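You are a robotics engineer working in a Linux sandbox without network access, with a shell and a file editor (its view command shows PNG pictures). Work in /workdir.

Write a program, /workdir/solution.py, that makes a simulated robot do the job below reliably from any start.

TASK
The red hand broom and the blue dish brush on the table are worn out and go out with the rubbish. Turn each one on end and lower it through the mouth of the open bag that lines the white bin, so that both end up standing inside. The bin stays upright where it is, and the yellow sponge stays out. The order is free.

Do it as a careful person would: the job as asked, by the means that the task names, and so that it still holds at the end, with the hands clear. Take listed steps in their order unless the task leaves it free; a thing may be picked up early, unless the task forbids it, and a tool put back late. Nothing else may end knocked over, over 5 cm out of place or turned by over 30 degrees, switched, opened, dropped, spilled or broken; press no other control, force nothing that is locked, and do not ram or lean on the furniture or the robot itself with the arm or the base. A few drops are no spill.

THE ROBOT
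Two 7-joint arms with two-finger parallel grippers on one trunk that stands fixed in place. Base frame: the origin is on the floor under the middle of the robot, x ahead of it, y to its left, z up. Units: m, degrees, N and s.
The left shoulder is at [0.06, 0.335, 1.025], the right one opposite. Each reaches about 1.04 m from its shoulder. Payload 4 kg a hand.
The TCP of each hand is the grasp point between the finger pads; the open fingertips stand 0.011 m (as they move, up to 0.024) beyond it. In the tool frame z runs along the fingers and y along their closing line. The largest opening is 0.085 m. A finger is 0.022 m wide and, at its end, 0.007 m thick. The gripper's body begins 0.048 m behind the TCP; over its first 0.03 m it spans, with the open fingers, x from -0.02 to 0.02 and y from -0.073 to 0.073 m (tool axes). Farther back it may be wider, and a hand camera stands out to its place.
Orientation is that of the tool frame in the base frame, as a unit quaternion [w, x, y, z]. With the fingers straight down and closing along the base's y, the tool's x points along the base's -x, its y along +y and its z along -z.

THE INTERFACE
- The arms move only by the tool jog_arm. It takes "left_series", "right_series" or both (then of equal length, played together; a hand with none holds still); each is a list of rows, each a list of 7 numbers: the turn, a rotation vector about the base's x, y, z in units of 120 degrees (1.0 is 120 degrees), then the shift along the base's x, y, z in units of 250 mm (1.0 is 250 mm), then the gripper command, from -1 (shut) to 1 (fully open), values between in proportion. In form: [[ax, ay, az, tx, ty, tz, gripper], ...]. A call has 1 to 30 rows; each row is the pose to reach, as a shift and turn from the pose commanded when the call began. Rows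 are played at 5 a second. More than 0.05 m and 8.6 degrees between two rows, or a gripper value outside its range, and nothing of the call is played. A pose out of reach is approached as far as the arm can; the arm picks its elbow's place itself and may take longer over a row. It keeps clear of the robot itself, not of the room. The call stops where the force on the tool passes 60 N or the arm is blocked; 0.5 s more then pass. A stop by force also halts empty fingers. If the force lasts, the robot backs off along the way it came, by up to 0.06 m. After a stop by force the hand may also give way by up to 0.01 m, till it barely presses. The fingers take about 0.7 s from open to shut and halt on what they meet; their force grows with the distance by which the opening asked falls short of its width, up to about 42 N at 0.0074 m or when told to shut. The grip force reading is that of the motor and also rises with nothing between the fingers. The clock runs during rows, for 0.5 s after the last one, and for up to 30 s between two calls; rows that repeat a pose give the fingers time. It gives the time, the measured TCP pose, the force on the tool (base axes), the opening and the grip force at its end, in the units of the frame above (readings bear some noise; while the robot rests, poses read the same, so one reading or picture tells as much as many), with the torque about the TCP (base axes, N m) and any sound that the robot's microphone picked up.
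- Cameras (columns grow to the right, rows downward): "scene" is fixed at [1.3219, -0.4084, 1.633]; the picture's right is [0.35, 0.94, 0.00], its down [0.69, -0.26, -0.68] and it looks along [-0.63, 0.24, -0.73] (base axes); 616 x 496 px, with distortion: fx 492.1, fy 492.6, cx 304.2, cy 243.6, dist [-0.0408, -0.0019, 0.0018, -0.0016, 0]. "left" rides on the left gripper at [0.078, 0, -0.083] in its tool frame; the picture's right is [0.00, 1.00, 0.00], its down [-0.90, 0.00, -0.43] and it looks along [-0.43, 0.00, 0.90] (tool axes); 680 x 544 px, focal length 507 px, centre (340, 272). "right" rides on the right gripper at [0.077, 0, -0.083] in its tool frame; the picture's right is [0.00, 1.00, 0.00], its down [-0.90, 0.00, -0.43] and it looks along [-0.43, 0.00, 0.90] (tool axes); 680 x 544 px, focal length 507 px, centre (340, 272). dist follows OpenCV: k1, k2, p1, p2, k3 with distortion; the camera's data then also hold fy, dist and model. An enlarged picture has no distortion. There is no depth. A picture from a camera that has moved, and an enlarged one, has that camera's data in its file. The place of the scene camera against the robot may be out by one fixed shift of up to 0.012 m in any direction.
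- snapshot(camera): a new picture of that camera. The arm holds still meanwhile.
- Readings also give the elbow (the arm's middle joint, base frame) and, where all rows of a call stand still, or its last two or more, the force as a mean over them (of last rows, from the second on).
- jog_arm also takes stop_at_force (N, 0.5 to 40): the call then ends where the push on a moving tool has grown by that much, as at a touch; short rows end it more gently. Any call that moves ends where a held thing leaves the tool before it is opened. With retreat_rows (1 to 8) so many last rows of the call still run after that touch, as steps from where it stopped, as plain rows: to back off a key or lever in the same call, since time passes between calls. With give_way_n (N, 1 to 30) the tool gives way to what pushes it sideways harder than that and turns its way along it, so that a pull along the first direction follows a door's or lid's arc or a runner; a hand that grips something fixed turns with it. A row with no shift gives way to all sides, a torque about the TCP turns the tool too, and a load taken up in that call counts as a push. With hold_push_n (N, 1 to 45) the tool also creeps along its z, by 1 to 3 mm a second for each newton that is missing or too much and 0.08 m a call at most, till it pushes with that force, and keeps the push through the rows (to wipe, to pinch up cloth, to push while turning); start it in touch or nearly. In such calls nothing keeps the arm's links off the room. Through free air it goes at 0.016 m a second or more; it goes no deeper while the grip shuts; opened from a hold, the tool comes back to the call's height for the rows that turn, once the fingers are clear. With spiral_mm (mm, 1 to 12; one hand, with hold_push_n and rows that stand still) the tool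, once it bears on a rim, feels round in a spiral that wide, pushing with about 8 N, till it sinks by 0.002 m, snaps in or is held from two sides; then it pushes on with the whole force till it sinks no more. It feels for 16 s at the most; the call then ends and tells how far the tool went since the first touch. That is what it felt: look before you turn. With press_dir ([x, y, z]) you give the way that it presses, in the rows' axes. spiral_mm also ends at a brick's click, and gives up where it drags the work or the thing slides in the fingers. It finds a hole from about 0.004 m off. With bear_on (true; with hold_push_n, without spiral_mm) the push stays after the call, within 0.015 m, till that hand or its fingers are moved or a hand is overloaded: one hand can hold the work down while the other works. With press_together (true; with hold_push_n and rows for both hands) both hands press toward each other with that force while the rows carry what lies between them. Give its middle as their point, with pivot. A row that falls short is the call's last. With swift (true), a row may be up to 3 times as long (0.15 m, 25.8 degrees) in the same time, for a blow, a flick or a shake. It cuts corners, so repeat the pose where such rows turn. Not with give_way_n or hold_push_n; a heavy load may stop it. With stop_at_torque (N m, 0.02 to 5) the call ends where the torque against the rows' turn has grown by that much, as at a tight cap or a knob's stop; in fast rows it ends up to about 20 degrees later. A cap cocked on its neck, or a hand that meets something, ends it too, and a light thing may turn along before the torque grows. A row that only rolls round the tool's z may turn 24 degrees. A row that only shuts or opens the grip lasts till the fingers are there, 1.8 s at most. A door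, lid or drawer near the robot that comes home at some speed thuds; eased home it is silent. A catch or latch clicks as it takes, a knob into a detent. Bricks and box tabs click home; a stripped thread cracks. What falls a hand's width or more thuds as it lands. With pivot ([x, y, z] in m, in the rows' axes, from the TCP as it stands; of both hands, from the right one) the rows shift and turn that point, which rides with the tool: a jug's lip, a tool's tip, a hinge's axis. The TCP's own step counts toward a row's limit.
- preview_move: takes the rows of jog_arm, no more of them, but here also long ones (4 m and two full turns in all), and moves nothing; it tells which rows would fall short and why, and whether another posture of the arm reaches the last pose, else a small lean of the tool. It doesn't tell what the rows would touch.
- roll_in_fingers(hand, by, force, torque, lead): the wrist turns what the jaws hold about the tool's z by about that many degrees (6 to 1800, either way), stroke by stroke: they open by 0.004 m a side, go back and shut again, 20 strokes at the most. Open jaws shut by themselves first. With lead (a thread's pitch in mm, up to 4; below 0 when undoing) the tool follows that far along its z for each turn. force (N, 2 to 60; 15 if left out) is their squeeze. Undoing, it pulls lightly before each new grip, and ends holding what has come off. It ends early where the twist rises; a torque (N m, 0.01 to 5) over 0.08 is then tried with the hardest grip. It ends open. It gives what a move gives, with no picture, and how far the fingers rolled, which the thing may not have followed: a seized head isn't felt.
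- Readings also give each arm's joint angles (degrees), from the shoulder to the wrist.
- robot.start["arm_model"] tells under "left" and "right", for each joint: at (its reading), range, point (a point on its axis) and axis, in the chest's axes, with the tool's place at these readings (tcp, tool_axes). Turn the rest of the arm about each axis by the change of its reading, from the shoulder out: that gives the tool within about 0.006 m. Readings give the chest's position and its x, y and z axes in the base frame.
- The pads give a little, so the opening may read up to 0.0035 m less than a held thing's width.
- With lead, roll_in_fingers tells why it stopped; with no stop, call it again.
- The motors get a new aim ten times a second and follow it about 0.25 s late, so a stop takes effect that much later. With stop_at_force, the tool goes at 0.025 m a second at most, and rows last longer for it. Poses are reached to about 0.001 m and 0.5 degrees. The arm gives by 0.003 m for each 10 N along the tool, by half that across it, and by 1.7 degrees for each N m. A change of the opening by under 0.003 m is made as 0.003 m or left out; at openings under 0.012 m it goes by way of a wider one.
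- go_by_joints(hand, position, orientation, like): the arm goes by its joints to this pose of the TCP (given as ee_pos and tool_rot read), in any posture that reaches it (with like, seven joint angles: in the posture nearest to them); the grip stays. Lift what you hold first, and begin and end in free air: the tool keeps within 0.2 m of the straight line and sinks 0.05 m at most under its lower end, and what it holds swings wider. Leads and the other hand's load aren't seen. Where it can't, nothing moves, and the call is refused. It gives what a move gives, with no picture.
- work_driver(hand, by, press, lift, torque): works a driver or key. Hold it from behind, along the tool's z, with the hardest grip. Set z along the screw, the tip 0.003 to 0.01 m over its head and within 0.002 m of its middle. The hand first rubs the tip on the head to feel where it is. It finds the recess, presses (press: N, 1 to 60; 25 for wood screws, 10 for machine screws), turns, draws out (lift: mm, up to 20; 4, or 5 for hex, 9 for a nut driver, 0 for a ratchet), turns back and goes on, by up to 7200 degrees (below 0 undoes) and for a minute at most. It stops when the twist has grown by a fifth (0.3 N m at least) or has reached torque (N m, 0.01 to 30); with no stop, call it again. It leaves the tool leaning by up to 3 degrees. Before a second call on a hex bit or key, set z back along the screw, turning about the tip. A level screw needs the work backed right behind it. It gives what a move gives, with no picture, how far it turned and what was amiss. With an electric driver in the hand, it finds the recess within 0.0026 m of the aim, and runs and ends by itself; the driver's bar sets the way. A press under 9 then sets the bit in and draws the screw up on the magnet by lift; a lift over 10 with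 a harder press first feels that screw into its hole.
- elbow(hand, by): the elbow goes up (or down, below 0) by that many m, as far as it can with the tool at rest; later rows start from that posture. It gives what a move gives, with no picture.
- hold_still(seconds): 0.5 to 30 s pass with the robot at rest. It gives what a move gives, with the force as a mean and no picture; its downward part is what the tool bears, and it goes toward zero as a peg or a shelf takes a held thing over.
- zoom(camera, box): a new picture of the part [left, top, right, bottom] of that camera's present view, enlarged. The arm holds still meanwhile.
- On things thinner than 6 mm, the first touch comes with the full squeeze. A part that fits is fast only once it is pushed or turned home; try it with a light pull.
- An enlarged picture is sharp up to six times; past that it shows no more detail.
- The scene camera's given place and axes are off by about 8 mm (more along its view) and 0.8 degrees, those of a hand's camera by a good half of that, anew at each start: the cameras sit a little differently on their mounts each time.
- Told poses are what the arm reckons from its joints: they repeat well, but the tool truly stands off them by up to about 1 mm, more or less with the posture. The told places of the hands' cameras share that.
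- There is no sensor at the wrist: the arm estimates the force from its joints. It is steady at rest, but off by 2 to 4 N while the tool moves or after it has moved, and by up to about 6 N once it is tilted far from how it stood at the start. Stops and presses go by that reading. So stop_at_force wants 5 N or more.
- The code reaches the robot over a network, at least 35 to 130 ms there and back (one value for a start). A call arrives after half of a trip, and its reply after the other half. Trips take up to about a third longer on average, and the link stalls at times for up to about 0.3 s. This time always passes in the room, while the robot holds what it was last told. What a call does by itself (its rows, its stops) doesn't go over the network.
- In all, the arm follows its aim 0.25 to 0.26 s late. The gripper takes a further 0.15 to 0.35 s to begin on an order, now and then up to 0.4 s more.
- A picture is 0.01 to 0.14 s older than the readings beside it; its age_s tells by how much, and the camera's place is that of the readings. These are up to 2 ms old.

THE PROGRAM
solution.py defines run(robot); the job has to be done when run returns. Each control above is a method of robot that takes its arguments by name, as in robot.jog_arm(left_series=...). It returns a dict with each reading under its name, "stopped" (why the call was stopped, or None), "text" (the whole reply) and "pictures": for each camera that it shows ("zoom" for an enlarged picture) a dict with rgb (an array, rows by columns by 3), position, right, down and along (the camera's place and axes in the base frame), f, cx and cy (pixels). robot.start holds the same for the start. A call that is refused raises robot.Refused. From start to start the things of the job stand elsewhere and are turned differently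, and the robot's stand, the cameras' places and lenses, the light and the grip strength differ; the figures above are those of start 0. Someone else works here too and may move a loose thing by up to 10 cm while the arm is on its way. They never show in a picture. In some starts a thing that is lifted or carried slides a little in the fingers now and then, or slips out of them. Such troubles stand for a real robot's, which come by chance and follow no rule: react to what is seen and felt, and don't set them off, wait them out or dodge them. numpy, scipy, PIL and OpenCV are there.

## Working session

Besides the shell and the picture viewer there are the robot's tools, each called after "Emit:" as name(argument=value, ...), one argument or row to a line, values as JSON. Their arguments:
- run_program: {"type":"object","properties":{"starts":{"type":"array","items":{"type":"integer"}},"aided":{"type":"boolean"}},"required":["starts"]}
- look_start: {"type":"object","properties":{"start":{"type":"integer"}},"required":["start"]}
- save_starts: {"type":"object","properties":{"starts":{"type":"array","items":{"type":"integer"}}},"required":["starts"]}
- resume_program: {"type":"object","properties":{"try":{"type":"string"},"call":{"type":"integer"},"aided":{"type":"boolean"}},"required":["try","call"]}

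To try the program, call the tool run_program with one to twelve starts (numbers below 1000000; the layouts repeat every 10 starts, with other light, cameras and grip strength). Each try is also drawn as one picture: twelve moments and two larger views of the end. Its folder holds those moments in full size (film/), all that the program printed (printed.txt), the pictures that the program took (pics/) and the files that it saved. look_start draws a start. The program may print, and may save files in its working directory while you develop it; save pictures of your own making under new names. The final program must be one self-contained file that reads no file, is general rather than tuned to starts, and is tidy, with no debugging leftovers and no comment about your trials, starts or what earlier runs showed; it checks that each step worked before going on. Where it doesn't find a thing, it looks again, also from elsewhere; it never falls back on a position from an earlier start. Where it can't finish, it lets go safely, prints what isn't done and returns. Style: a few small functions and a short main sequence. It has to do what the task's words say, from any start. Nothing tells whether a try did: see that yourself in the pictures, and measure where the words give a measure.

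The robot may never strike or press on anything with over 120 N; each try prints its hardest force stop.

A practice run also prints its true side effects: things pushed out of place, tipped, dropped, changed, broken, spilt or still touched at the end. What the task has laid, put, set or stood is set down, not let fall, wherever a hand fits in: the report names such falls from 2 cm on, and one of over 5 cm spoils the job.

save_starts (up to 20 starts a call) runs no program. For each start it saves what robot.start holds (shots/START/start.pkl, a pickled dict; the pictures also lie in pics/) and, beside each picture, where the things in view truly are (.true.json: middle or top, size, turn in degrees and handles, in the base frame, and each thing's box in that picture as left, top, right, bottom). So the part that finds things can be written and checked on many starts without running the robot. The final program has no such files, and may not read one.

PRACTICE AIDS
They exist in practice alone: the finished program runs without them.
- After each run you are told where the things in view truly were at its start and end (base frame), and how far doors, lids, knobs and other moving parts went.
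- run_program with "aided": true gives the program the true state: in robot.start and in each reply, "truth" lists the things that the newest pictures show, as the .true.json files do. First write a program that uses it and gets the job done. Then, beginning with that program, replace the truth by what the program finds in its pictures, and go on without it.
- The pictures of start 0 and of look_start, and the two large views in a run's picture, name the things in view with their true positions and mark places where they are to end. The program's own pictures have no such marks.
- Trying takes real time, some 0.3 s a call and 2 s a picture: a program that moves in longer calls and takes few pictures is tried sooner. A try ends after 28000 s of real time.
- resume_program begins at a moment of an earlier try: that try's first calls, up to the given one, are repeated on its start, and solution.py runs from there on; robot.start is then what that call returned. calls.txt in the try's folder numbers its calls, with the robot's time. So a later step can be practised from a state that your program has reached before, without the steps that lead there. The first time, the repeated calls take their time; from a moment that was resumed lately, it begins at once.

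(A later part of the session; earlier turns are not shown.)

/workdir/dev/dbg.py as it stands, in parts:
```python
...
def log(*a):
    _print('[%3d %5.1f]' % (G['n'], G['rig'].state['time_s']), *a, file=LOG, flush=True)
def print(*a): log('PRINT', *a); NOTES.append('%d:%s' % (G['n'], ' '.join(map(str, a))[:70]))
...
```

Emit:
run_program(
  starts=[0,1,7,8,9,13],
  aided=true,
)

```text
start 0: the program ran to its end; ended at 720 s after 399 calls; force stops 0; side effects: hand brush on the floor; picture: runs/029_start0/film.png
truly, at the start (base frame, m): hand brush middle [0.679, 0.07, 0.789], turned 58.0 degrees; dish brush middle [0.7, -0.542, 0.77], turned -34.0 degrees; rubbish bin middle [0.75, -0.261, 0.93], turned 88.0 degrees
truly, at the end (base frame, m): dish brush middle [0.8, -0.264, 0.82], turned 106.0 degrees
75:the right arm stopped: stopped in row 13 (right hand): the held thing  | 104:the hand broom is out of sight | 126:the hand broom is out of sight | 148:the hand broom is out of sight | 183:the hand broom is out of sight | 205:the hand broom is out of sight | 227:the hand broom is out of sight | 248:the hand broom is out of sight | 275:the hand broom is out of sight | 298:the hand broom is out of sight | 320:the hand broom is out of sight | 342:the hand broom is out of sight | 363:the hand broom is out of sight | 397:the hand broom was not found | 399:Not done: the hand broom is not in the bin.

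start 1: the program ran to its end; ended at 268 s after 146 calls; force stops 0; side effects: none; picture: runs/029_start1/film.png
truly, at the start (base frame, m): hand brush middle [0.715, 0.399, 0.789], turned 18.0 degrees; dish brush middle [0.772, -0.419, 0.77], turned -2.0 degrees
truly, at the end (base frame, m): hand brush middle [0.85, -0.071, 0.894], turned 130.0 degrees; rubbish bin top [0.825, 0.001, 0.754], turned 90.0 degrees; dish brush middle [0.852, 0.053, 0.872], turned -102.0 degrees
93:go_by_joints was refused: it found no way there; nothing moved

start 7: the program ran to its end; ended at 392 s after 248 calls; force stops 0; side effects: none; picture: runs/029_start7/film.png
truly, at the start (base frame, m): hand brush middle [0.886, 0.31, 0.789], turned -93.0 degrees; dish brush middle [0.801, -0.3, 0.77], turned -87.0 degrees; rubbish bin middle [0.825, 0.0, 0.93], turned 90.0 degrees
truly, at the end (base frame, m): hand brush middle [0.825, -0.073, 0.896], turned 47.0 degrees; rubbish bin top [0.825, 0.001, 0.754], turned 90.0 degrees; dish brush middle [0.874, 0.033, 0.862], turned -105.0 degrees
24:the dish brush is not in the hand

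start 8: the program ran to its end; ended at 429 s after 246 calls; force stops 0; side effects: hand brush on the floor; picture: runs/029_start8/film.png
truly, at the start (base frame, m): hand brush middle [0.726, 0.385, 0.789], turned -30.0 degrees; dish brush middle [0.752, -0.209, 0.77], turned -164.0 degrees; rubbish bin middle [0.793, 0.034, 0.93], turned 3.0 degrees
truly, at the end (base frame, m): rubbish bin top [0.793, 0.034, 0.754], turned 3.0 degrees; dish brush middle [0.877, 0.095, 0.868], turned -121.0 degrees
23:the right arm stopped: stopped in row 2 (right hand): the force on the | 46:the right arm stopped: stopped in row 10 (right hand): the held thing  | 70:the right arm stopped: stopped in row 4 (right hand): the held thing l | 165:the left arm stopped: stopped in row 10 (left hand): the held thing le | 206:the hand broom was not found | 244:the hand broom was not found | 246:Not done: the hand broom is not in the bin.

start 9: the program ran to its end; ended at 392 s after 232 calls; force stops 0; side effects: dish brush on the floor; picture: runs/029_start9/film.png
truly, at the start (base frame, m): hand brush middle [0.77, 0.186, 0.789], turned 116.0 degrees; dish brush middle [0.634, -0.408, 0.77], turned 31.0 degrees; rubbish bin middle [0.663, -0.079, 0.93], turned 176.0 degrees
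truly, at the end (base frame, m): hand brush middle [0.635, -0.049, 0.89], turned -35.0 degrees
29:the dish brush is not in the hand | 50:the dish brush is not in the hand | 77:the right arm stopped: stopped in row 15 (right hand): the held thing  | 117:the dish brush was not found | 230:the dish brush was not found | 232:Not done: the dish brush is not in the bin.

start 13: the program ran to its end; ended at 1006 s after 554 calls; force stops 0; side effects: none; picture: runs/029_start13/film.png
truly, at the start (base frame, m): hand brush middle [0.741, 0.443, 0.789], turned -30.0 degrees; dish brush middle [0.731, -0.364, 0.77], turned -5.0 degrees; rubbish bin middle [0.715, 0.143, 0.93], turned -180.0 degrees
truly, at the end (base frame, m): hand brush middle [0.766, 0.149, 0.894], turned -77.0 degrees; dish brush middle [0.655, 0.187, 0.858], turned -25.0 degrees
32:the right arm stopped: stopped in row 13 (right hand): the held thing  | 52:the dish brush is not in the hand | 71:the dish brush is not in the hand | 90:the dish brush is not in the hand | 109:the dish brush is not in the hand | 160:the right arm stopped: stopped in row 12 (right hand): the held thing  | 193:the right arm stopped: stopped in row 3 (right hand): the held thing l | 227:the right arm stopped: stopped in row 12 (right hand): the held thing  | 256:the dish brush is not in the hand | 291:the right arm stopped: stopped in row 6 (right hand): the held thing l | 321:the dish brush is not in the hand | 361:the left arm stopped: stopped in row 11 (left hand): the held thing le | 395:the left arm stopped: stopped in row 5 (left hand): the held thing lef | 480:the dish brush is not in the hand
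```

```bash
cd /workdir/runs; for s in 0 8 9; do echo == $s; grep -v 'bin [0-9]\|insertion' 029_start$s/log.txt | cut -c1-260 | head -42; done
```

```text
== 0
[ 12  24.4] 1 table dish brush [ 0.701 -0.541  0.77 ] yaw  -34 tilt   0 lean 90 cost 4 cov 1.00 marg 7.4 | err [1 1 0] true yaw -34 tilt 0
[ 12  24.4] 2 table hand broom [0.681 0.072 0.789] yaw   58 tilt   1 lean 90 cost 8 cov 1.00 marg 21.6 | err [2 2 0] true yaw 58 tilt 0
[ 18  38.3] 3 table dish brush [ 0.698 -0.538  0.77 ] yaw  -34 tilt   1 lean 90 cost 4 cov 1.00 marg 12.8 | err [-2  4  0] true yaw -34 tilt 0
[ 24  44.9] 4 hand alpha -48 tcp [-97.   0.   5.] -> alpha -46 tcp [-98.  -0.   6.] w [(0.0248, 41.8)] [ 0.698 -0.538  0.766] yaw  -34 tilt   2 lean 88 cost 7 cov 1.00 marg 9.0 | err [-4  2 -4] true yaw -34 tilt 4
[ 28  47.2] 5 hand alpha -48 tcp [-97.   0.   5.] -> alpha -46 tcp [-98.  -0.   8.] w [(0.0248, 41.7)] [ 0.699 -0.539  0.854] yaw  -34 tilt   3 lean 88 cost 7 cov 1.00 marg 9.0 | err [-3  1 -4] true yaw -34 tilt 4
[ 34  62.7] 6 hand alpha -48 tcp [-97.   0.   5.] -> alpha -43 tcp [-97.   0.   5.] w [(0.0244, 41.8)] [ 0.743 -0.252  1.275] yaw   10 tilt 104 lean 15 cost 10 cov 0.82 marg 4.3 | err [-1 -3  7] true yaw 16 tilt 104
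[ 39  83.6] stopped: jog_arm stopped in row 2 (right hand): the force on the tool changed by as much as was asked; the  [([0.7869, -0.1981, 0.988], [1.5, 1.1, -0.4])]
[ 41  83.6] release at [ 0.787 -0.198  0.988] F [1.5, 1.1, -0.4] {'dish': ([0.779, -0.203, 0.88], -146.0, 83, [[0.79, -0.193, 0.943]])}
[ 44  85.3] released {'dish': ([0.791, -0.218, 0.877], 116.0, 95, [[0.788, -0.221, 0.943]])}
[ 53  99.6] 7 inbin dish brush [ 0.793 -0.268  0.854] yaw   97 tilt  74 lean 41 cost 5 cov 0.92 marg 5.1 | err [-7 -4 34] true yaw 106 tilt 100 !!ERR
[ 58 104.0] 8 table hand broom [0.681 0.072 0.789] yaw   58 tilt   0 lean 90 cost 7 cov 1.00 marg 21.5 | err [2 2 0] true yaw 58 tilt 0
[ 64 118.3] 9 table hand broom [0.677 0.071 0.789] yaw   58 tilt   1 lean 90 cost 8 cov 1.00 marg 21.5 | err [-2  1  0] true yaw 58 tilt 0
[ 70 126.0] 10 hand alpha -54 tcp [-106.   -0.   20.] -> alpha -53 tcp [-107.    0.   20.] w [(0.0216, 42.1)] [0.679 0.072 0.788] yaw   58 tilt   1 lean 90 cost 12 cov 1.00 marg 10.8 | err [ 1  1 -1] true yaw 58 tilt 0
[ 74 128.2] 11 hand alpha -54 tcp [-106.   -0.   20.] -> alpha -54 tcp [-107.   -0.   20.] w [(0.0216, 41.1)] [0.677 0.072 0.876] yaw   58 tilt   2 lean 89 cost 7 cov 1.00 marg 11.8 | err [0 1 0] true yaw 58 tilt 1
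[ 75 137.4] stopped: jog_arm stopped in row 13 (right hand): the held thing left the tool; the commanded pose is now th [([0.7796, 0.0594, 1.0757], [0.5, 1.1, 1.2])]
[ 75 137.4] PRINT the right arm stopped: stopped in row 13 (right hand): the held thing left the tool; the commanded pose is now the measured one
[ 81 146.0] 12 table hand broom NONE cover 0.45 truth [0.924, 0.169, 0.018]
[ 87 154.3] 13 inbin dish brush [ 0.796 -0.263  0.842] yaw  100 tilt  70 lean 50 cost 6 cov 0.89 marg 1.3 | err [-4  1 22] true yaw 106 tilt 100 !!ERR
[ 87 154.3] 14 inbin hand broom NONE cover 0.89
[ 94 162.8] 15 table hand broom [0.934 0.765 0.781] yaw -164 tilt 177 lean 87 cost 41 cov 0.45 marg 0.1
[ 94 162.8] relaying 109 ('left', array([0.836, 0.737, 0.774]), array([0.66 , 0.411, 0.774]))
[104 184.7] 16 table hand broom NONE cover 0.15
[104 184.7] PRINT the hand broom is out of sight
[110 193.4] 17 table hand broom [1.028 0.758 0.781] yaw   -1 tilt 177 lean 87 cost 19 cov 0.52 marg 1.1
[117 204.6] 18 table hand broom [1.021 0.777 0.781] yaw    5 tilt 177 lean 87 cost 45 cov 0.58 marg 0.4
[117 204.6] relaying 109 ('left', array([0.909, 0.765, 0.773]), array([0.67 , 0.309, 0.773]))
[126 226.2] 19 table hand broom NONE cover 0.14
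[126 226.2] PRINT the hand broom is out of sight
[133 238.3] 20 table hand broom [1.018 0.76  0.781] yaw   11 tilt 177 lean 87 cost 20 cov 0.48 marg 1.4
[140 249.5] 21 table hand broom [1.017 0.777 0.781] yaw   10 tilt 177 lean 87 cost 45 cov 0.65 marg 0.8
[140 249.5] relaying 109 ('left', array([0.905, 0.757, 0.773]), array([0.67 , 0.31 , 0.773]))
[148 267.6] 22 table hand broom NONE cover 0.38
[148 267.6] PRINT the hand broom is out of sight
[154 276.6] 23 table hand broom [1.013 0.763 0.781] yaw   10 tilt 177 lean 87 cost 18 cov 0.51 marg 1.6
[161 287.6] 24 table hand broom NONE cover 0.61
[168 300.4] 25 inbin dish brush [ 0.792 -0.266  0.854] yaw   97 tilt  73 lean 41 cost 5 cov 0.88 marg 3.3 | err [-8 -2 34] true yaw 106 tilt 100 !!ERR
[168 300.4] 26 inbin hand broom NONE cover 0.88
[175 308.9] 27 table hand broom [1.007 0.779 0.781] yaw   15 tilt 177 lean 87 cost 69 cov 0.60 marg 1.2
[175 308.9] relaying 109 ('left', array([0.897, 0.75 , 0.773]), array([0.67 , 0.31 , 0.773]))
[183 331.5] 28 table hand broom NONE cover 0.33
[183 331.5] PRINT the hand broom is out of sight
[189 341.4] 29 table hand broom [1.023 0.748 0.781] yaw   -5 tilt 177 lean 87 cost 19 cov 0.35 marg 0.7
== 8
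[ 14  24.6] 1 table dish brush [ 0.753 -0.204  0.77 ] yaw -164 tilt   0 lean 90 cost 16 cov 1.00 marg 4.5 | err [1 5 0] true yaw -164 tilt 0
[ 14  24.6] 2 table hand broom [0.721 0.391 0.789] yaw  -29 tilt   0 lean 90 cost 6 cov 1.00 marg 11.6 | err [-5  6  0] true yaw -30 tilt 0
[ 14  24.6] relaying 159 ('right', array([ 0.738, -0.208,  0.781]), array([ 0.698, -0.304,  0.781]))
[ 20  40.1] 3 table dish brush [ 0.755 -0.206  0.77 ] yaw -164 tilt   1 lean 90 cost 16 cov 1.00 marg 8.5 | err [3 3 0] true yaw -164 tilt 0
[ 22  45.3] stopped: jog_arm stopped in row 2 (right hand): the force on the tool changed by as much as was asked; the  [([0.7401, -0.2109, 0.8048], [2.5, -0.6, 0.6])]
[ 23  46.9] PRINT the right arm stopped: stopped in row 2 (right hand): the force on the tool changed by as much as was asked; the commanded pose now lies on the row's line, as far along as the tool got
[ 29  55.4] 4 table dish brush [ 0.772 -0.15   0.77 ] yaw -167 tilt   1 lean 90 cost 15 cov 1.00 marg 7.1 | err [0 5 0] true yaw -166 tilt 0
[ 29  55.4] 5 table hand broom [0.721 0.391 0.789] yaw  -29 tilt   0 lean 90 cost 6 cov 1.00 marg 14.5 | err [-5  6  0] true yaw -30 tilt 0
[ 29  55.4] relaying 159 ('right', array([ 0.757, -0.154,  0.781]), array([ 0.698, -0.304,  0.781]))
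[ 35  70.8] 6 table dish brush [ 0.772 -0.152  0.77 ] yaw -166 tilt   2 lean 90 cost 16 cov 1.00 marg 9.1 | err [0 3 0] true yaw -166 tilt 0
[ 41  79.1] 7 hand alpha -105 tcp [16.  0. 11.] -> alpha -100 tcp [15.  0. 11.] w [(0.018, 30.8)] [ 0.772 -0.152  0.771] yaw -165 tilt   5 lean 85 cost 22 cov 1.00 marg 9.9 | err [0 2 1] true yaw -166 tilt 0
[ 45  81.5] 8 hand alpha -105 tcp [16.  0. 11.] -> alpha -99 tcp [16.  0. 13.] w [(0.0184, 30.8)] [ 0.773 -0.152  0.859] yaw -166 tilt   6 lean 84 cost 24 cov 0.74 marg 4.2 | err [-1  1  6] true yaw -166 tilt 24
[ 46  90.3] stopped: jog_arm stopped in row 10 (right hand): the held thing left the tool; the commanded pose is now th [([0.7484, -0.2956, 0.8648], [1.7, -0.4, 0.5])]
[ 46  90.3] PRINT the right arm stopped: stopped in row 10 (right hand): the held thing left the tool; the commanded pose is now the measured one
[ 53 100.7] 9 table dish brush [ 0.766 -0.255  0.77 ] yaw -132 tilt   0 lean 90 cost 14 cov 1.00 marg 6.4 | err [2 6 0] true yaw -133 tilt 4
[ 53 100.7] 10 table hand broom [0.721 0.391 0.789] yaw  -29 tilt   0 lean 90 cost 6 cov 1.00 marg 14.7 | err [-5  6  0] true yaw -30 tilt 0
[ 53 100.7] relaying 160 ('right', array([ 0.756, -0.267,  0.781]), array([ 0.698, -0.304,  0.781]))
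[ 59 114.7] 11 table dish brush [ 0.766 -0.257  0.77 ] yaw -133 tilt   1 lean 90 cost 18 cov 1.00 marg 8.8 | err [2 4 0] true yaw -133 tilt 4
[ 65 121.5] 12 hand alpha -105 tcp [16. -0. 11.] -> alpha -100 tcp [16. -0. 11.] w [(0.0187, 30.8)] [ 0.767 -0.256  0.772] yaw -133 tilt   5 lean 85 cost 23 cov 0.95 marg 8.9 | err [3 5 2] true yaw -133 tilt 2
[ 69 123.7] 13 hand alpha -105 tcp [16. -0. 11.] -> alpha -103 tcp [15. -0. 10.] w [(0.0187, 30.9)] [ 0.766 -0.258  0.86 ] yaw -133 tilt   2 lean 88 cost 15 cov 0.68 marg 7.8 | err [2 4 1] true yaw -133 tilt 2
[ 70 131.1] stopped: jog_arm stopped in row 4 (right hand): the held thing left the tool; the commanded pose is now the [([0.7539, -0.279, 0.8403], [1.5, -1.2, 0.5])]
[ 70 131.1] PRINT the right arm stopped: stopped in row 4 (right hand): the held thing left the tool; the commanded pose is now the measured one
[ 76 140.2] 14 table dish brush [ 0.739 -0.214  0.77 ] yaw -135 tilt   0 lean 90 cost 15 cov 1.00 marg 8.7 | err [1 7 0] true yaw -136 tilt 0
[ 76 140.2] 15 table hand broom [0.723 0.392 0.789] yaw  -29 tilt   0 lean 90 cost 6 cov 1.00 marg 14.5 | err [-3  7  0] true yaw -30 tilt 0
[ 76 140.2] relaying 159 ('right', array([ 0.728, -0.225,  0.781]), array([ 0.731, -0.301,  0.781]))
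[ 82 154.0] 16 table dish brush [ 0.741 -0.216  0.77 ] yaw -135 tilt   1 lean 90 cost 15 cov 1.00 marg 9.0 | err [3 5 0] true yaw -136 tilt 0
[ 88 161.7] 17 hand alpha -90 tcp [15.  0. 11.] -> alpha -89 tcp [17.  0. 11.] w [(0.0184, 31.0)] [ 0.741 -0.215  0.771] yaw -135 tilt   1 lean 89 cost 21 cov 0.92 marg 7.0 | err [3 6 1] true yaw -136 tilt 0
[ 92 164.1] 18 hand alpha -90 tcp [15.  0. 11.] -> alpha -90 tcp [16. -0.  8.] w [(0.0184, 31.0)] [ 0.741 -0.216  0.863] yaw -135 tilt   1 lean 90 cost 17 cov 0.89 marg 6.7 | err [3 4 4] true yaw -136 tilt 0
[ 97 174.8] 19 hand alpha -90 tcp [15.  0. 11.] -> alpha -90 tcp [16. -0. 13.] w [(0.0184, 30.9)] [ 0.72  -0.289  0.894] yaw  -45 tilt   0 lean 90 cost 15 cov 0.95 marg 7.0 | err [-4  3 -1] true yaw -45 tilt 1
[ 99 179.1] stopped: jog_arm stopped in row 1 (right hand): the force on the tool changed by as much as was asked; the  [([0.7308, -0.3003, 0.7814], [0.1, 0.0, 2.8])]
[104 182.7] 20 table dish brush [ 0.719 -0.287  0.77 ] yaw  -45 tilt   0 lean 90 cost 14 cov 1.00 marg 10.8 | err [-4  5  0] true yaw -45 tilt 0
[109 189.5] 21 table dish brush [ 0.716 -0.286  0.77 ] yaw  -45 tilt   1 lean 90 cost 14 cov 1.00 marg 11.0 | err [-7  6  0] true yaw -45 tilt 0
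[115 195.8] 22 hand alpha -48 tcp [-97.   0.   5.] -> alpha -47 tcp [-97.   0.   6.] w [(0.0245, 30.6)] [ 0.715 -0.286  0.768] yaw  -45 tilt   2 lean 89 cost 18 cov 0.99 marg 8.1 | err [-7  6 -2] true yaw -45 tilt 0
[119 197.9] 23 hand alpha -48 tcp [-97.   0.   5.] -> alpha -47 tcp [-95.  -0.   6.] w [(0.0245, 30.6)] [ 0.715 -0.284  0.856] yaw  -45 tilt   2 lean 88 cost 17 cov 1.00 marg 7.9 | err [-8  8 -2] true yaw -45 tilt 0
[124 212.8] 24 hand alpha -48 tcp [-97.   0.   5.] -> alpha -44 tcp [-99.   0.   5.] w [(0.0245, 31.2)] [0.773 0.032 1.272] yaw   34 tilt 103 lean 13 cost 40 cov 0.91 marg 9.2 | err [-3  1 11] true yaw 30 tilt 102
[129 234.4] stopped: jog_arm stopped in row 2 (right hand): the force on the tool changed by as much as was asked; the  [([0.8528, 0.0646, 0.9877], [2.6, 0.1, 3.6])]
[131 234.4] release at [0.853 0.065 0.988] F [2.6, 0.1, 3.6] {'dish': ([0.849, 0.055, 0.88], -126.0, 82, [[0.859, 0.067, 0.943]])}
[134 236.4] released {'dish': ([0.877, 0.095, 0.868], -121.0, 107, [[0.89, 0.109, 0.931]])}
[142 249.7] 25 inbin dish brush [0.879 0.096 0.876] yaw   13 tilt  89 lean 10 cost 9 cov 0.66 marg 0.4 | err [2 1 8] true yaw -121 tilt 107
[147 256.2] 26 table hand broom [0.721 0.391 0.789] yaw  -29 tilt   0 lean 90 cost 6 cov 1.00 marg 11.3 | err [-5  6  0] true yaw -30 tilt 0
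[154 270.2] 27 table hand broom [0.724 0.388 0.789] yaw  -29 tilt   0 lean 90 cost 6 cov 1.00 marg 16.1 | err [-2  3  0] true yaw -30 tilt 0
[160 276.2] 28 hand alpha -54 tcp [-106.    0.   20.] -> alpha -53 tcp [-106.    0.   20.] w [(0.022, 30.9)] [0.723 0.389 0.789] yaw  -29 tilt   1 lean 89 cost 11 cov 1.00 marg 8.6 | err [-3  4  0] true yaw -30 tilt 0
== 9
[ 14  26.2] 1 table dish brush [ 0.632 -0.409  0.77 ] yaw   31 tilt   0 lean 90 cost 2 cov 1.00 marg 11.6 | err [-2 -1  0] true yaw 31 tilt 0
[ 14  26.2] 2 table hand broom [0.775 0.19  0.789] yaw  116 tilt   0 lean 90 cost 4 cov 1.00 marg 17.7 | err [5 4 0] true yaw 116 tilt 0
[ 22  43.0] 3 table dish brush [ 0.629 -0.411  0.77 ] yaw   31 tilt   1 lean 90 cost 2 cov 1.00 marg 11.0 | err [-5 -3  0] true yaw 31 tilt 0
[ 28  49.8] 4 hand alpha -48 tcp [-97.   0.   5.] -> alpha -47 tcp [-96.   0.   5.] w [(0.0246, 33.0)] [ 0.628 -0.412  0.769] yaw   31 tilt   1 lean 89 cost 12 cov 1.00 marg 12.7 | err [-6 -5 -1] true yaw 31 tilt 0
[ 29  52.2] stopped: jog_arm stopped in row 5 (right hand): the held thing left the tool; the commanded pose is now the [([0.5456, -0.4613, 0.8618], [-1.0, -1.1, -0.3])]
[ 29  52.2] PRINT the dish brush is not in the hand
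[ 36  63.0] 5 table dish brush [ 0.626 -0.415  0.77 ] yaw   29 tilt   0 lean 90 cost 2 cov 1.00 marg 12.0 | err [-2 -1  0] true yaw 30 tilt 0
[ 36  63.0] 6 table hand broom [0.776 0.191 0.789] yaw  116 tilt   0 lean 90 cost 4 cov 1.00 marg 20.5 | err [6 5 0] true yaw 116 tilt 0
[ 43  77.5] 7 table dish brush [ 0.622 -0.417  0.77 ] yaw   30 tilt   1 lean 90 cost 2 cov 1.00 marg 11.0 | err [-6 -3  0] true yaw 30 tilt 0
[ 49  84.2] 8 hand alpha -48 tcp [-97.   0.   5.] -> alpha -47 tcp [-96.   0.   5.] w [(0.0246, 32.4)] [ 0.621 -0.418  0.769] yaw   29 tilt   1 lean 89 cost 16 cov 1.00 marg 9.1 | err [-7 -5 -1] true yaw 29 tilt 0
[ 50  86.0] stopped: jog_arm stopped in row 4 (right hand): the held thing left the tool; the commanded pose is now the [([0.5376, -0.4658, 0.8435], [0.0, 0.4, -0.4])]
[ 50  86.0] PRINT the dish brush is not in the hand
[ 57  96.5] 9 table dish brush [ 0.622 -0.422  0.77 ] yaw   28 tilt   0 lean 90 cost 2 cov 1.00 marg 11.6 | err [-3 -1  0] true yaw 28 tilt 0
[ 57  96.5] 10 table hand broom [0.775 0.19  0.789] yaw  116 tilt   0 lean 90 cost 4 cov 1.00 marg 20.7 | err [5 4 0] true yaw 116 tilt 0
[ 65 112.4] 11 table dish brush [ 0.619 -0.423  0.77 ] yaw   28 tilt   1 lean 90 cost 2 cov 1.00 marg 11.3 | err [-6 -2  0] true yaw 28 tilt 0
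[ 71 119.1] 12 hand alpha -48 tcp [-97.   0.   5.] -> alpha -47 tcp [-96.   0.   5.] w [(0.025, 32.6)] [ 0.617 -0.424  0.769] yaw   28 tilt   1 lean 89 cost 15 cov 1.00 marg 9.8 | err [-7 -5 -1] true yaw 28 tilt 4
[ 75 121.3] 13 hand alpha -48 tcp [-97.   0.   5.] -> alpha -47 tcp [-97.   0.   6.] w [(0.025, 32.5)] [ 0.618 -0.423  0.858] yaw   28 tilt   1 lean 89 cost 4 cov 1.00 marg 12.2 | err [-6 -4 -1] true yaw 28 tilt 4
[ 77 135.7] stopped: jog_arm stopped in row 15 (right hand): the held thing left the tool; the commanded pose is now th [([0.6681, -0.2852, 1.2782], [-1.0, -0.5, 1.4])]
[ 77 135.7] PRINT the right arm stopped: stopped in row 15 (right hand): the held thing left the tool; the commanded pose is now the measured one
[ 84 144.1] 14 table dish brush NONE cover 1.00 truth [0.886, -0.555, 0.016]
[ 84 144.1] 15 table hand broom [0.775 0.19  0.789] yaw  116 tilt   1 lean 90 cost 4 cov 1.00 marg 20.8 | err [5 4 0] true yaw 116 tilt 0
[ 89 151.2] 16 inbin dish brush NONE cover 1.00
[ 96 161.0] 17 table dish brush NONE cover 1.00
[ 96 161.0] 18 table hand broom [0.774 0.191 0.789] yaw  116 tilt   1 lean 90 cost 7 cov 1.00 marg 38.1 | err [4 5 0] true yaw 116 tilt 0
[103 175.7] 19 inbin dish brush NONE cover 1.00
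[110 185.5] 20 table dish brush NONE cover 1.00
[110 185.5] 21 table hand broom [0.773 0.19  0.789] yaw  116 tilt   1 lean 90 cost 11 cov 1.00 marg 56.0 | err [3 4 0] true yaw 116 tilt 0
[117 207.7] 22 inbin dish brush NONE cover 1.00
[117 207.7] PRINT the dish brush was not found
[122 212.1] 23 table dish brush NONE cover 1.00
[122 212.1] 24 table hand broom [0.775 0.191 0.789] yaw  116 tilt   0 lean 90 cost 4 cov 1.00 marg 17.3 | err [5 5 0] true yaw 116 tilt 0
[122 212.1] relaying 480 ('left', array([0.794, 0.152, 0.815]), array([0.638, 0.348, 0.815]))
[128 224.8] 25 table hand broom [0.77  0.186 0.789] yaw  116 tilt   0 lean 90 cost 4 cov 1.00 marg 19.2 | err [0 0 0] true yaw 116 tilt 0
[134 231.7] 26 hand alpha -120 tcp [-44.   0.  26.] -> alpha -117 tcp [-43.  -0.  28.] w [(0.0218, 32.8)] [0.772 0.185 0.785] yaw  116 tilt   3 lean 87 cost 3 cov 0.56 marg 1.0 | err [ 1 -1 -4] true yaw 116 tilt 0
[138 234.1] 27 hand alpha -120 tcp [-44.   0.  26.] -> alpha -118 tcp [-43.  -0.  27.] w [(0.0218, 33.1)] [0.771 0.185 0.876] yaw  116 tilt   2 lean 88 cost 4 cov 0.47 marg 0.8 | err [ 1  0 -2] true yaw 116 tilt 0
[145 249.7] 28 hand alpha -120 tcp [-44.   0.  26.] -> alpha -121 tcp [-43.  -0.  24.] w [(0.0218, 32.8)] [0.677 0.279 0.907] yaw  -60 tilt   1 lean 89 cost 4 cov 0.88 marg 10.4 | err [0 0 4] true yaw -60 tilt 1
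[152 257.6] 29 table hand broom [0.66  0.311 0.79 ] yaw  -60 tilt   1 lean 90 cost 2 cov 1.00 marg 17.1 | err [0 1 1] true yaw -60 tilt 0
[158 267.4] 30 table hand broom [0.658 0.311 0.79 ] yaw  -60 tilt   1 lean 90 cost 4 cov 1.00 marg 17.5 | err [-2  1  1] true yaw -60 tilt 0
[164 274.6] 31 hand alpha -54 tcp [-106.   -0.   20.] -> alpha -55 tcp [-108.   -0.   20.] w [(0.0218, 32.2)] [0.659 0.311 0.79 ] yaw  -60 tilt   1 lean 90 cost 4 cov 1.00 marg 11.1 | err [-1  2  1] true yaw -60 tilt 1
[168 276.9] 32 hand alpha -54 tcp [-106.   -0.   20.] -> alpha -54 tcp [-107.   -0.   20.] w [(0.0218, 32.6)] [0.659 0.31  0.88 ] yaw  -60 tilt   1 lean 90 cost 4 cov 1.00 marg 10.6 | err [0 2 1] true yaw -60 tilt 0
[174 291.3] 33 hand alpha -54 tcp [-106.   -0.   20.] -> alpha -57 tcp [-110.    0.   20.] w [(0.0215, 32.3)] [ 0.64  -0.069  1.285] yaw  -35 tilt  98 lean  8 cost 6 cov 0.72 marg 7.1 | err [ 0 -1 12] true yaw -29 tilt 97
[179 312.3] stopped: jog_arm stopped in row 3 (left hand): the force on the tool changed by as much as was asked; the c [([0.7217, -0.1183, 1.0176], [0.5, 0.1, -1.8])]
```

View /workdir/runs/029_start0/film.png

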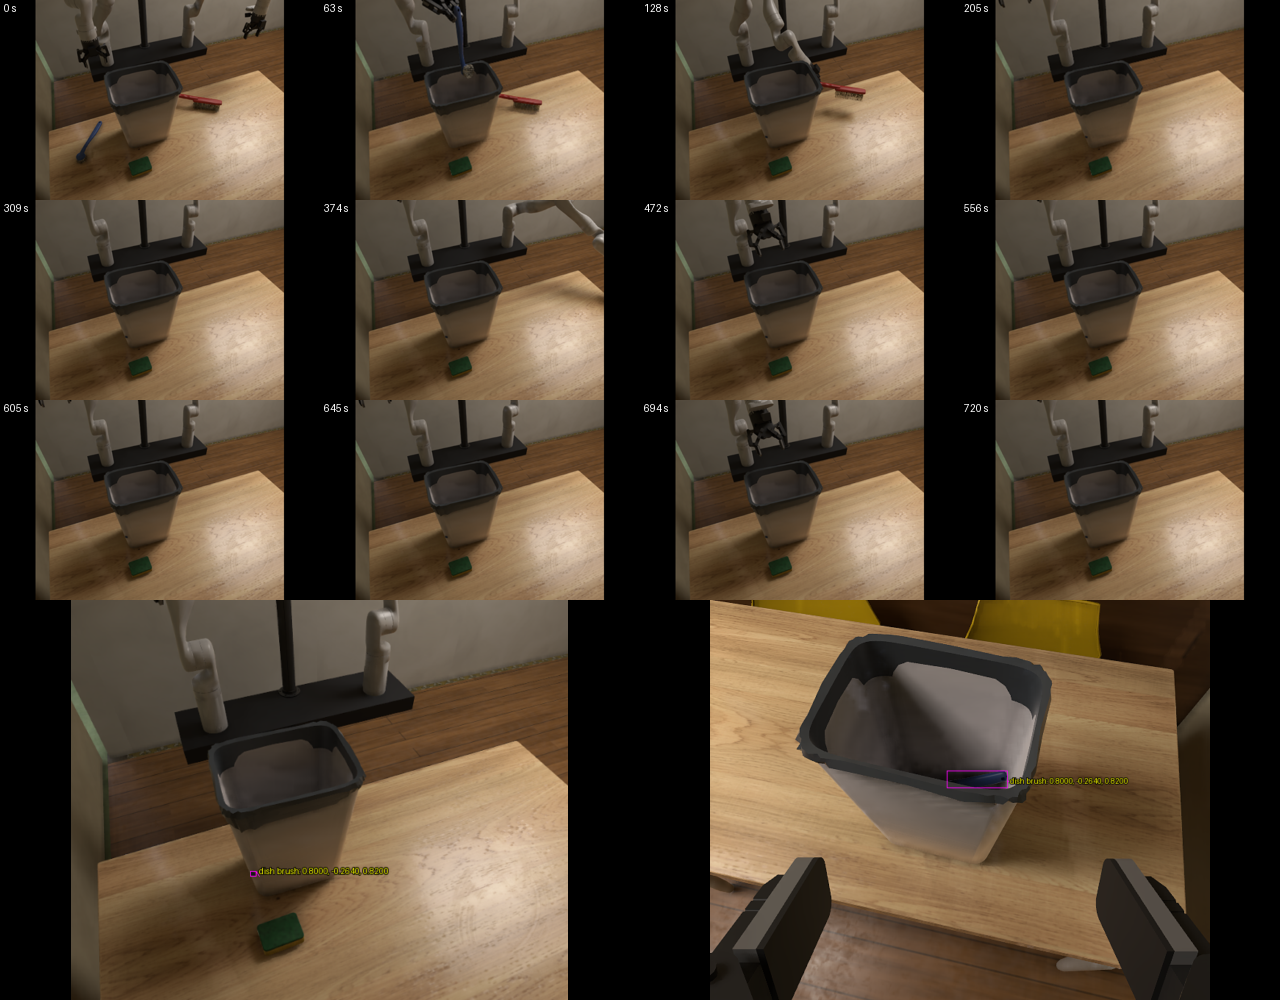

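```bash
cd /workdir/runs; python3 - <<'E'
import glob,re
for f in sorted(glob.glob('*/log.txt')):
    L=open(f).read().split('\n')
    for i,l in enumerate(L):
        if 'held thing left' in l and 'stopped: jog' in l:
            m=re.search(r'row (\d+).*\[\(\[([^\]]*)\]',l)
            prev=[x for x in L[:i] if ' hand alpha' in x]
            nxt=[x for x in L[i:] if re.search(r' (table|inbin) ',x)][:2]
            def sh(x):
                x=re.sub(r'cost.*\|','',x); return x[11:120]
            print(f[:-8],l[:11],'row',m.group(1),m.group(2),'|',prev[-1][17:45] if prev else '','|',sh(nxt[0]) if nxt else '')
E
grep -h DROP 028*/log.txt | cut -c12-150
```

```text
 DROP dish brush | 0.881 -0.34 1.243 | -0.32 0.33 0.78 | 0.420 | [[0.713, -0.469, 0.762]]
 DROP dish brush | 0.731 -0.272 1.001 | 0.13 -0.83 0.35 | 0.208 | [[0.776, -0.427, 0.762]]
 DROP dish brush | 0.742 -0.457 0.91 | -0.1 0.88 0.18 | 0.127 | [[0.747, -0.349, 0.763]]
 DROP dish brush | 0.801 -0.438 1.03 | -0.31 0.76 0.39 | 0.228 | [[0.848, -0.274, 0.766]]
 DROP dish brush | 0.809 0.353 1.213 | -0.58 0.86 0.15 | 0.418 | [[0.878, -0.264, 0.763]]
 DROP dish brush | 0.742 0.392 1.184 | -0.26 1.01 0.01 | 0.409 | [[0.878, -0.264, 0.763]]
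 DROP dish brush | 0.758 -0.326 1.079 | -0.01 0.68 0.61 | 0.262 | [[0.763, -0.111, 0.762]]
 DROP dish brush | 0.665 0.313 0.922 | 0.21 0.81 0.63 | 0.077 | [[0.82, 0.087, 0.802]]
 DROP dish brush | 0.881 -0.279 1.258 | -0.36 0.06 0.83 | 0.433 | [[0.816, -0.442, 0.767]]
 DROP dish brush | 0.786 0.43 0.893 | -0.91 -0.51 0.11 | 0.095 | [[0.845, -0.455, 0.762]]
 DROP dish brush | 0.814 0.414 0.907 | -0.86 -0.55 0.24 | 0.109 | [[0.845, -0.455, 0.762]]
 DROP dish brush | 0.917 -0.303 1.1 | -0.47 -0.39 0.67 | 0.279 | [[0.752, -0.351, 0.763]]
 DROP dish brush | 0.761 -0.303 1.025 | 0.01 -0.34 0.84 | 0.200 | [[1.009, -0.331, 0.783]]
 DROP dish brush | 0.645 0.248 1.235 | 0.28 0.35 0.95 | 0.370 | [[1.011, -0.325, 0.783]]
 DROP dish brush | 0.755 -0.001 1.231 | -0.12 -0.1 0.89 | 0.400 | [[0.729, -0.001, 0.817]]
 DROP dish brush | 0.801 0.263 1.235 | -0.06 0.37 0.98 | 0.370 | [[0.729, -0.001, 0.817]]
 DROP dish brush | 0.701 0.263 1.217 | 0.15 0.27 1.0 | 0.349 | [[0.728, -0.004, 0.817]]Traceback (most recent call last):
  File "<stdin>", line 11, in <module>
AttributeError: 'NoneType' object has no attribute 'group'
```

```bash
cd /workdir/runs; grep -v 'bin [0-9]\|insertion' 029_start8/log.txt | cut -c1-260 | sed -n 43,50p; grep -n -i 'sound' 029_start{0,8,9,13}/log.txt | cut -c1-200 | head -20; sed -n 73,80p 029_start0/calls.txt | cut -c1-200
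```

```text
[164 278.3] 29 hand alpha -54 tcp [-106.    0.   20.] -> alpha -52 tcp [-105.   -0.   21.] w [(0.022, 30.8)] [0.723 0.389 0.873] yaw  -28 tilt   3 lean 87 cost 7 cov 1.00 marg 9.8 | err [-4  3 -3] true yaw -29 tilt 1
[165 286.1] stopped: jog_arm stopped in row 10 (left hand): the held thing left the tool; the commanded pose is now the [([0.6859, 0.4665, 0.9417], [-1.3, -1.0, 0.9])]
[165 286.1] PRINT the left arm stopped: stopped in row 10 (left hand): the held thing left the tool; the commanded pose is now the measured one
[172 296.0] 30 table hand broom NONE cover 1.00 truth [-0.331, 0.523, 0.018]
[177 304.1] 31 inbin dish brush [0.863 0.089 0.878] yaw   19 tilt  90 lean  4 cost 7 cov 0.50 marg 0.4 | err [-14  -6  10] true yaw -121 tilt 107
[177 304.1] 32 inbin hand broom NONE cover 0.50
[185 317.7] 33 table hand broom NONE cover 0.50
[192 332.6] 34 inbin dish brush NONE cover 0.23 truth [0.877, 0.095, 0.868]
73 128.3 s snapshot
74 128.4 s snapshot
75 137.4 s jog_arm
76 139.4 s jog_arm
77 143.2 s jog_arm
78 146.0 s jog_arm
79 146.1 s snapshot
80 146.2 s snapshot
```

```bash
cd /workdir/runs; cat > /workdir/dev/slips.py <<'E'
import glob,re,sys
for f in sorted(glob.glob('/workdir/runs/'+sys.argv[1]+'/log.txt')):
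    L=open(f).read().split('\n')
    for i,l in enumerate(L):
        if 'held thing left' in l and 'stopped: jog' in l:
            m=re.search(r'row (\d+).*\[\(\[([^\]]*)\]',l)
            prev=[x for x in L[:i] if ' hand alpha' in x]
            nxt=[x for x in L[i:] if re.search(r' (table|inbin) ',x)][:2]
            def sh(x):
                x=re.sub(r'cost.*\|','',x); return x[14:125]
            print(f[14:-8],l[:11],'row',m.groups() if m else l[40:60],'|',prev[-1][20:48] if prev else '','|',sh(nxt[0]) if nxt else '')
E
python3 /workdir/dev/slips.py '*'
```

```text
023_start0 [ 76 130.4] row row 10 (right hand): | alpha -53 tcp [-106.    0.   |  table hand broom NONE cover 1.00 truth [0.309, -0.011, 0.031]
023_start8 [ 77 122.3] row row 7 (right hand):  | alpha -46 tcp [-98.  -0.   8 |  table dish brush [ 0.627 -0.133  0.764] yaw    6 tilt 172 lean 82  err [-16   6   2] true yaw 9 tilt 164 !!ERR
023_start9 [ 28  47.0] row row 5 (right hand):  | lpha -48 tcp [-97.   0.   5. | table dish brush [ 0.616 -0.409  0.77 ] yaw   36 tilt   0 lean 90  err [-8 -5  0] true yaw 36 tilt 4
023_start9 [ 49  78.5] row row 4 (right hand):  | lpha -48 tcp [-97.  -0.   5. | table dish brush [ 0.613 -0.412  0.77 ] yaw   36 tilt   0 lean 90  err [-8 -5  0] true yaw 36 tilt 0
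023_start9 [ 74 117.6] row row 8 (right hand):  | alpha -46 tcp [-91.   0.   1 |  table dish brush [ 0.691 -0.395  0.77 ] yaw   36 tilt   0 lean 90  err [-2 -3  0] true yaw 36 tilt 4
023_start9 [148 245.8] row row 6 (left hand): t | alpha -116 tcp [-44.  -0.  2 |  table dish brush NONE cover 0.52 truth [0.27, -0.54, 0.013]
023_start9 [172 281.7] row row 3 (left hand): t | alpha -49 tcp [-104.   -5.   |  table dish brush NONE cover 0.98 truth [0.27, -0.54, 0.013]
028_start13 [ 45  76.0] row ('4', '0.6309, -0.413, 0.8448') | lpha -48 tcp [-97.   0.   5. | table dish brush [ 0.725 -0.43   0.77 ] yaw  -12 tilt   0 lean 90  err [-4  3  0] true yaw -12 tilt 4
028_start13 [ 69 112.7] row ('16', '0.729, -0.2949, 1.0378') | alpha -48 tcp [-97.   0.   5 |  table dish brush [ 0.846 -0.262  0.771] yaw  -79 tilt  85 lean 87  err [-2 12  5] true yaw -79 tilt 100
028_start13 [115 186.6] row ('6', '0.7045, 0.5148, 1.037') | alpha -54 tcp [-106.   -0.   |  table dish brush [ 0.873 -0.255  0.764] yaw  -71 tilt 172 lean 82  err [-5  9  1] true yaw -67 tilt 138
028_start13 [171 258.4] row ('6', '0.6752, 0.5393, 0.9744') | alpha -45 tcp [-107.    0.   |  table dish brush [ 0.877 -0.263  0.764] yaw  -71 tilt 172 lean 82  err [-1  1  1] true yaw -67 tilt 138
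028_start13 [199 298.3] row ('3', '0.7027, 0.5482, 0.9319') | alpha -45 tcp [-107.    0.   |  table dish brush [ 0.875 -0.254  0.764] yaw  -71 tilt 172 lean 82  err [-3 10  1] true yaw -67 tilt 138
029_start0 [ 75 137.4] row ('13', '0.7796, 0.0594, 1.0757') | alpha -54 tcp [-106.   -0.   |  table hand broom NONE cover 0.45 truth [0.924, 0.169, 0.018]
029_start13 [ 32  56.4] row ('13', '0.6866, -0.2673, 0.9395') | lpha -48 tcp [-97.   0.   5. | table dish brush [ 0.719 -0.315  0.77 ] yaw  -65 tilt   0 lean 90  err [-1  4  0] true yaw -65 tilt 4
029_start13 [ 71 120.0] row ('5', '0.7149, -0.2839, 0.871') | alpha -90 tcp [15.  0. 11.]  |  table dish brush [ 0.697 -0.248  0.77 ] yaw  -67 tilt   0 lean 90  err [-3  3  0] true yaw -68 tilt 4
029_start13 [ 90 151.1] row ('5', '0.7041, -0.2605, 0.8708') | alpha -90 tcp [15. -0. 11.]  |  table dish brush [ 0.676 -0.233  0.77 ] yaw  -59 tilt   0 lean 90  err [-2  4  0] true yaw -59 tilt 0
029_start13 [109 181.6] row ('5', '0.6833, -0.2453, 0.8711') | alpha -90 tcp [15.  0. 11.]  |  table dish brush [ 0.667 -0.203  0.77 ] yaw  -61 tilt   0 lean 90  err [-3  4  0] true yaw -61 tilt 0
029_start13 [160 259.3] row ('12', '0.7588, -0.1407, 1.1134') | alpha -48 tcp [-97.   0.   5 |  table dish brush [ 0.892 -0.071  0.764] yaw -100 tilt 150 lean 84  err [-2 -5  1] true yaw -98 tilt 138
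029_start13 [193 323.3] row ('3', '0.7421, -0.2012, 0.8486') | alpha -135 tcp [19. -8. -7.] |  table dish brush [ 0.766 -0.136  0.764] yaw -107 tilt 149 lean 84  err [1 1 2] true yaw -109 tilt 142
029_start13 [227 390.8] row ('12', '0.7282, -0.2073, 0.8593') | alpha -120 tcp [18. -9. -7.] |  table dish brush [ 0.733 -0.217  0.764] yaw  117 tilt 149 lean 84  err [-3  2  2] true yaw 115 tilt 142
029_start13 [256 446.2] row ('5', '0.7226, -0.2019, 0.854') | alpha -90 tcp [16. -9. -7.]  |  table dish brush [ 0.718 -0.235  0.764] yaw  117 tilt 149 lean 84  err [-1 -1  1] true yaw 119 tilt 138
029_start13 [291 511.6] row ('6', '0.731, -0.2448, 0.8993') | alpha -90 tcp [15.  9.  6.]  |  table dish brush [ 0.815 -0.378  0.767] yaw   22 tilt 100 lean 86  err [-2  5  5] true yaw 24 tilt 142
029_start13 [321 569.2] row ('5', '0.7259, -0.426, 0.8483') | alpha -48 tcp [-96. -13. -11 |  table dish brush [ 0.807 -0.393  0.764] yaw   17 tilt 150 lean 84  err [-10   1   2] true yaw 20 tilt 168
029_start13 [361 643.3] row ('11', '0.7913, 0.337, 1.321') | alpha -54 tcp [-106.   -0.   |  table dish brush [ 0.817 -0.392  0.764] yaw   17 tilt 150 lean 84  err [0 2 2] true yaw 20 tilt 168
029_start13 [395 704.3] row ('5', '0.6914, 0.5588, 0.9029') | alpha -48 tcp [-107.    0.   |  table dish brush [ 0.817 -0.392  0.764] yaw   17 tilt 149 lean 84  err [0 2 2] true yaw 20 tilt 168
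029_start13 [480 860.5] row ('4', '0.7184, -0.4272, 0.8433') | alpha -48 tcp [-96.  -6. -20 |  table dish brush [ 0.803 -0.388  0.764] yaw   20 tilt 149 lean 84  err [-9  0  1] true yaw 22 tilt 138
029_start8 [ 46  90.3] row ('10', '0.7484, -0.2956, 0.8648') | lpha -105 tcp [16.  0. 11.]  | table dish brush [ 0.766 -0.255  0.77 ] yaw -132 tilt   0 lean 90  err [2 6 0] true yaw -133 tilt 4
029_start8 [ 70 131.1] row ('4', '0.7539, -0.279, 0.8403') | alpha -105 tcp [16. -0. 11.] |  table dish brush [ 0.739 -0.214  0.77 ] yaw -135 tilt   0 lean 90  err [1 7 0] true yaw -136 tilt 0
029_start8 [165 286.1] row ('10', '0.6859, 0.4665, 0.9417') | alpha -54 tcp [-106.    0.   |  table hand broom NONE cover 1.00 truth [-0.331, 0.523, 0.018]
029_start9 [ 29  52.2] row ('5', '0.5456, -0.4613, 0.8618') | lpha -48 tcp [-97.   0.   5. | table dish brush [ 0.626 -0.415  0.77 ] yaw   29 tilt   0 lean 90  err [-2 -1  0] true yaw 30 tilt 0
029_start9 [ 50  86.0] row ('4', '0.5376, -0.4658, 0.8435') | lpha -48 tcp [-97.   0.   5. | table dish brush [ 0.622 -0.422  0.77 ] yaw   28 tilt   0 lean 90  err [-3 -1  0] true yaw 28 tilt 0
029_start9 [ 77 135.7] row ('15', '0.6681, -0.2852, 1.2782') | alpha -48 tcp [-97.   0.   5 |  table dish brush NONE cover 1.00 truth [0.886, -0.555, 0.016]
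```

```bash
cd /workdir; cp solution.py /tmp/sol_dbg.py; cat > solution.py <<'E'
def run(robot):
    def show(r):
        print(r['time_s'], r.get('left_ee_pos'), r.get('left_grip_width'), r.get('right_ee_pos'), r.get('right_grip_width'), [(t['name'][:4], t['centre'], t['yaw'], t['tilt']) for t in r.get('truth', []) if 'brush' in t['name']])
    print(robot.start['text'][:900]); show(robot.start)
    for i in range(4):
        for cam in ('scene', 'left', 'right'):
            show(robot.snapshot(camera=cam))
E
sed -n 163,168p runs/029_start8/calls.txt; ls runs/029_start8/pics | wc -l
```

```text
163 278.4 s snapshot
164 278.5 s snapshot
165 286.1 s jog_arm
166 288.2 s jog_arm
167 291.7 s jog_arm
168 293.2 s go_by_joints
240
```

Emit:
resume_program(
  try="029_start8",
  call=165,
  aided=true,
)

```text
start 8: the program crashed; ended at 286 s after 1 calls; force stops 0; side effects: hand brush on the floor; picture: runs/030_start8/film.png
truly, at the start (base frame, m): hand brush middle [0.726, 0.385, 0.789], turned -30.0 degrees; dish brush middle [0.752, -0.209, 0.77], turned -164.0 degrees; rubbish bin middle [0.793, 0.034, 0.93], turned 3.0 degrees
truly, at the end (base frame, m): hand brush middle [0.594, 0.396, 0.769], turned -168.0 degrees; dish brush middle [0.877, 0.095, 0.868], turned -121.0 degrees; rubbish bin middle [0.793, 0.034, 0.93], turned 3.0 degrees
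time_s: 286.1
left_ee_pos: [0.6859, 0.4664, 0.9417]
left_tool_rot: [0.273, 0.66, 0.691, 0.112]
left_wrist_force: [-1.3, -1.0, 0.9]
left_torque: [0.14, -0.1, 0.19]
left_grip_width: 0.0
left_gripper_force: 24.0
left_joint angles: [-24.3, 35.1, -1.3, 88.1, -39.1, 37.7, -41.9]
left_elbow: [0.2779, 0.4341, 1.3689]
right_ee_pos: [0.4812, -0.359, 1.3593]
right_tool_rot: [-0.046, 0.895, 0.096, 0.434]
right_wrist_force: [1.9, -0.5, 4.3]
right_torque: [-0.15, 0.91, 0.0]
right_grip_width: 0.085
right_gripper_force: 0.0
right_joint angles: [7.3, -14.4, 19.4, 81.6, -16.9, 64.9, 26.3]
right_elbow: [-0.041, -0.3491, 1.4329]
left joints allow a turn about the tool's z of: [290.0, -150.0]
chest position: [0.0001, 0.0002, 1.0249]
chest axes: [[1.0, 0.0, 0.0], [0.0, 1.0, 0.0], [0.0, 0.0, 1.0]]
stopped in row 10 (left hand): the held thing left the tool; the commanded pose is now the measured one
286.1 [0.6859, 0.4664, 0.9417] 0.0 [0.4812, -0.359, 1.3593] 0.085 [('hand', [0.622, 0.403, 0.778], -158.0, 97), ('dish', [0.877, 0.095, 0.868], -121.0, 107)]
Traceback (most recent call last):
  File "solution.py", line 7, in run
    show(robot.snapshot(camera=cam))
    ~~~~^^^^^^^^^^^^^^^^^^^^^^^^^^^^
  File "solution.py", line 3, in show
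    print(r['time_s'], r.get('left_ee_pos'), r.get('left_grip_width'), r.get('right_ee_pos'), r.get('right_grip_width'), [(t['name'][:4], t['centre'], t['yaw'], t['tilt']) for t in r.get('truth', []) if 'brush' in t['name']])
          ~^^^^^^^^^^
KeyError: 'time_s'
```

```bash
cd /workdir; cat > solution.py <<'E'
import time
def run(robot):
    def show(r):
        print(r.get('time_s'), [(t['name'][:4], t['centre'], t['yaw'], t['tilt']) for t in r.get('truth', []) if 'hand b' in t['name']], end=' ')
    show(robot.start)
    for i in range(24):
        show(robot.snapshot(camera='scene'))
E
```

```text
(no output)
```

Emit:
resume_program(
  try="029_start8",
  call=165,
  aided=true,
)

```text
start 8: the program ran to its end; ended at 290 s after 24 calls; force stops 0; side effects: hand brush is still touched; picture: runs/031_start8/film.png
truly, at the start (base frame, m): hand brush middle [0.726, 0.385, 0.789], turned -30.0 degrees; dish brush middle [0.752, -0.209, 0.77], turned -164.0 degrees; rubbish bin middle [0.793, 0.034, 0.93], turned 3.0 degrees
truly, at the end (base frame, m): hand brush middle [0.775, 0.316, 0.962], turned -102.0 degrees; dish brush middle [0.877, 0.095, 0.868], turned -121.0 degrees; rubbish bin middle [0.793, 0.034, 0.93], turned 3.0 degrees
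287.7 [('hand', [0.775, 0.317, 0.962], -102.0, 71)] None [('hand', [0.775, 0.317, 0.963], -102.0, 71)] None [('hand', [0.775, 0.317, 0.963], -102.0, 71)] None [('hand', [0.775, 0.317, 0.963], -102.0, 71)] None [('hand', [0.775, 0.316, 0.962], -102.0, 71)] None [('hand', [0.775, 0.316, 0.962], -102.0, 71)] None [('hand', [0.775, 0.316, 0.962], -102.0, 71)] None [('hand', [0.775, 0.316, 0.962], -102.0, 71)] None [('hand', [0.775, 0.316, 0.962], -102.0, 71)] None [('hand', [0.775, 0.316, 0.962], -102.0, 71)] None [('hand', [0.775, 0.316, 0.962], -102.0, 71)] None [('hand', [0.775, 0.316, 0.962], -102.0, 71)] None [('hand', [0.775, 0.316, 0.962], -102.0, 71)] None [('hand', [0.775, 0.316, 0.962], -102.0, 71)] None [('hand', [0.775, 0.316, 0.962], -102.0, 71)] None [('hand', [0.775, 0.316, 0.962], -102.0, 71)] None [('hand', [0.775, 0.316, 0.962], -102.0, 71)] None [('hand', [0.775, 0.316, 0.962], -102.0, 71)] None [('hand', [0.775, 0.316, 0.962], -102.0, 71)] None [('hand', [0.775, 0.316, 0.962], -102.0, 71)] None [('hand', [0.775, 0.316, 0.962], -102.0, 71)] None [('hand', [0.775, 0.316, 0.962], -102.0, 71)] None [('hand', [0.775, 0.316, 0.962], -102.0, 71)] None [('hand', [0.775, 0.316, 0.962], -102.0, 71)] None [('hand', [0.775, 0.316, 0.962], -102.0, 71)]
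```

Emit:
resume_program(
  try="029_start0",
  call=75,
  aided=true,
)

```text
start 0: the program ran to its end; ended at 139 s after 24 calls; force stops 0; side effects: hand brush on the floor; picture: runs/032_start0/film.png
truly, at the start (base frame, m): hand brush middle [0.679, 0.07, 0.789], turned 58.0 degrees; dish brush middle [0.7, -0.542, 0.77], turned -34.0 degrees; rubbish bin middle [0.75, -0.261, 0.93], turned 88.0 degrees
truly, at the end (base frame, m): dish brush middle [0.8, -0.264, 0.82], turned 106.0 degrees; rubbish bin middle [0.75, -0.261, 0.93], turned 87.0 degrees
137.4 [('hand', [0.489, 0.109, 0.761], -43.0, 169)] None [('hand', [0.476, 0.113, 0.726], -55.0, 145)] None [('hand', [0.463, 0.113, 0.609], -79.0, 104)] None [('hand', [0.459, 0.108, 0.467], -109.0, 74)] None [] None [] None [] None [] None [] None [] None [] None [] None [] None [] None [] None [] None [] None [] None [] None [] None [] None [] None [] None [] None []
```

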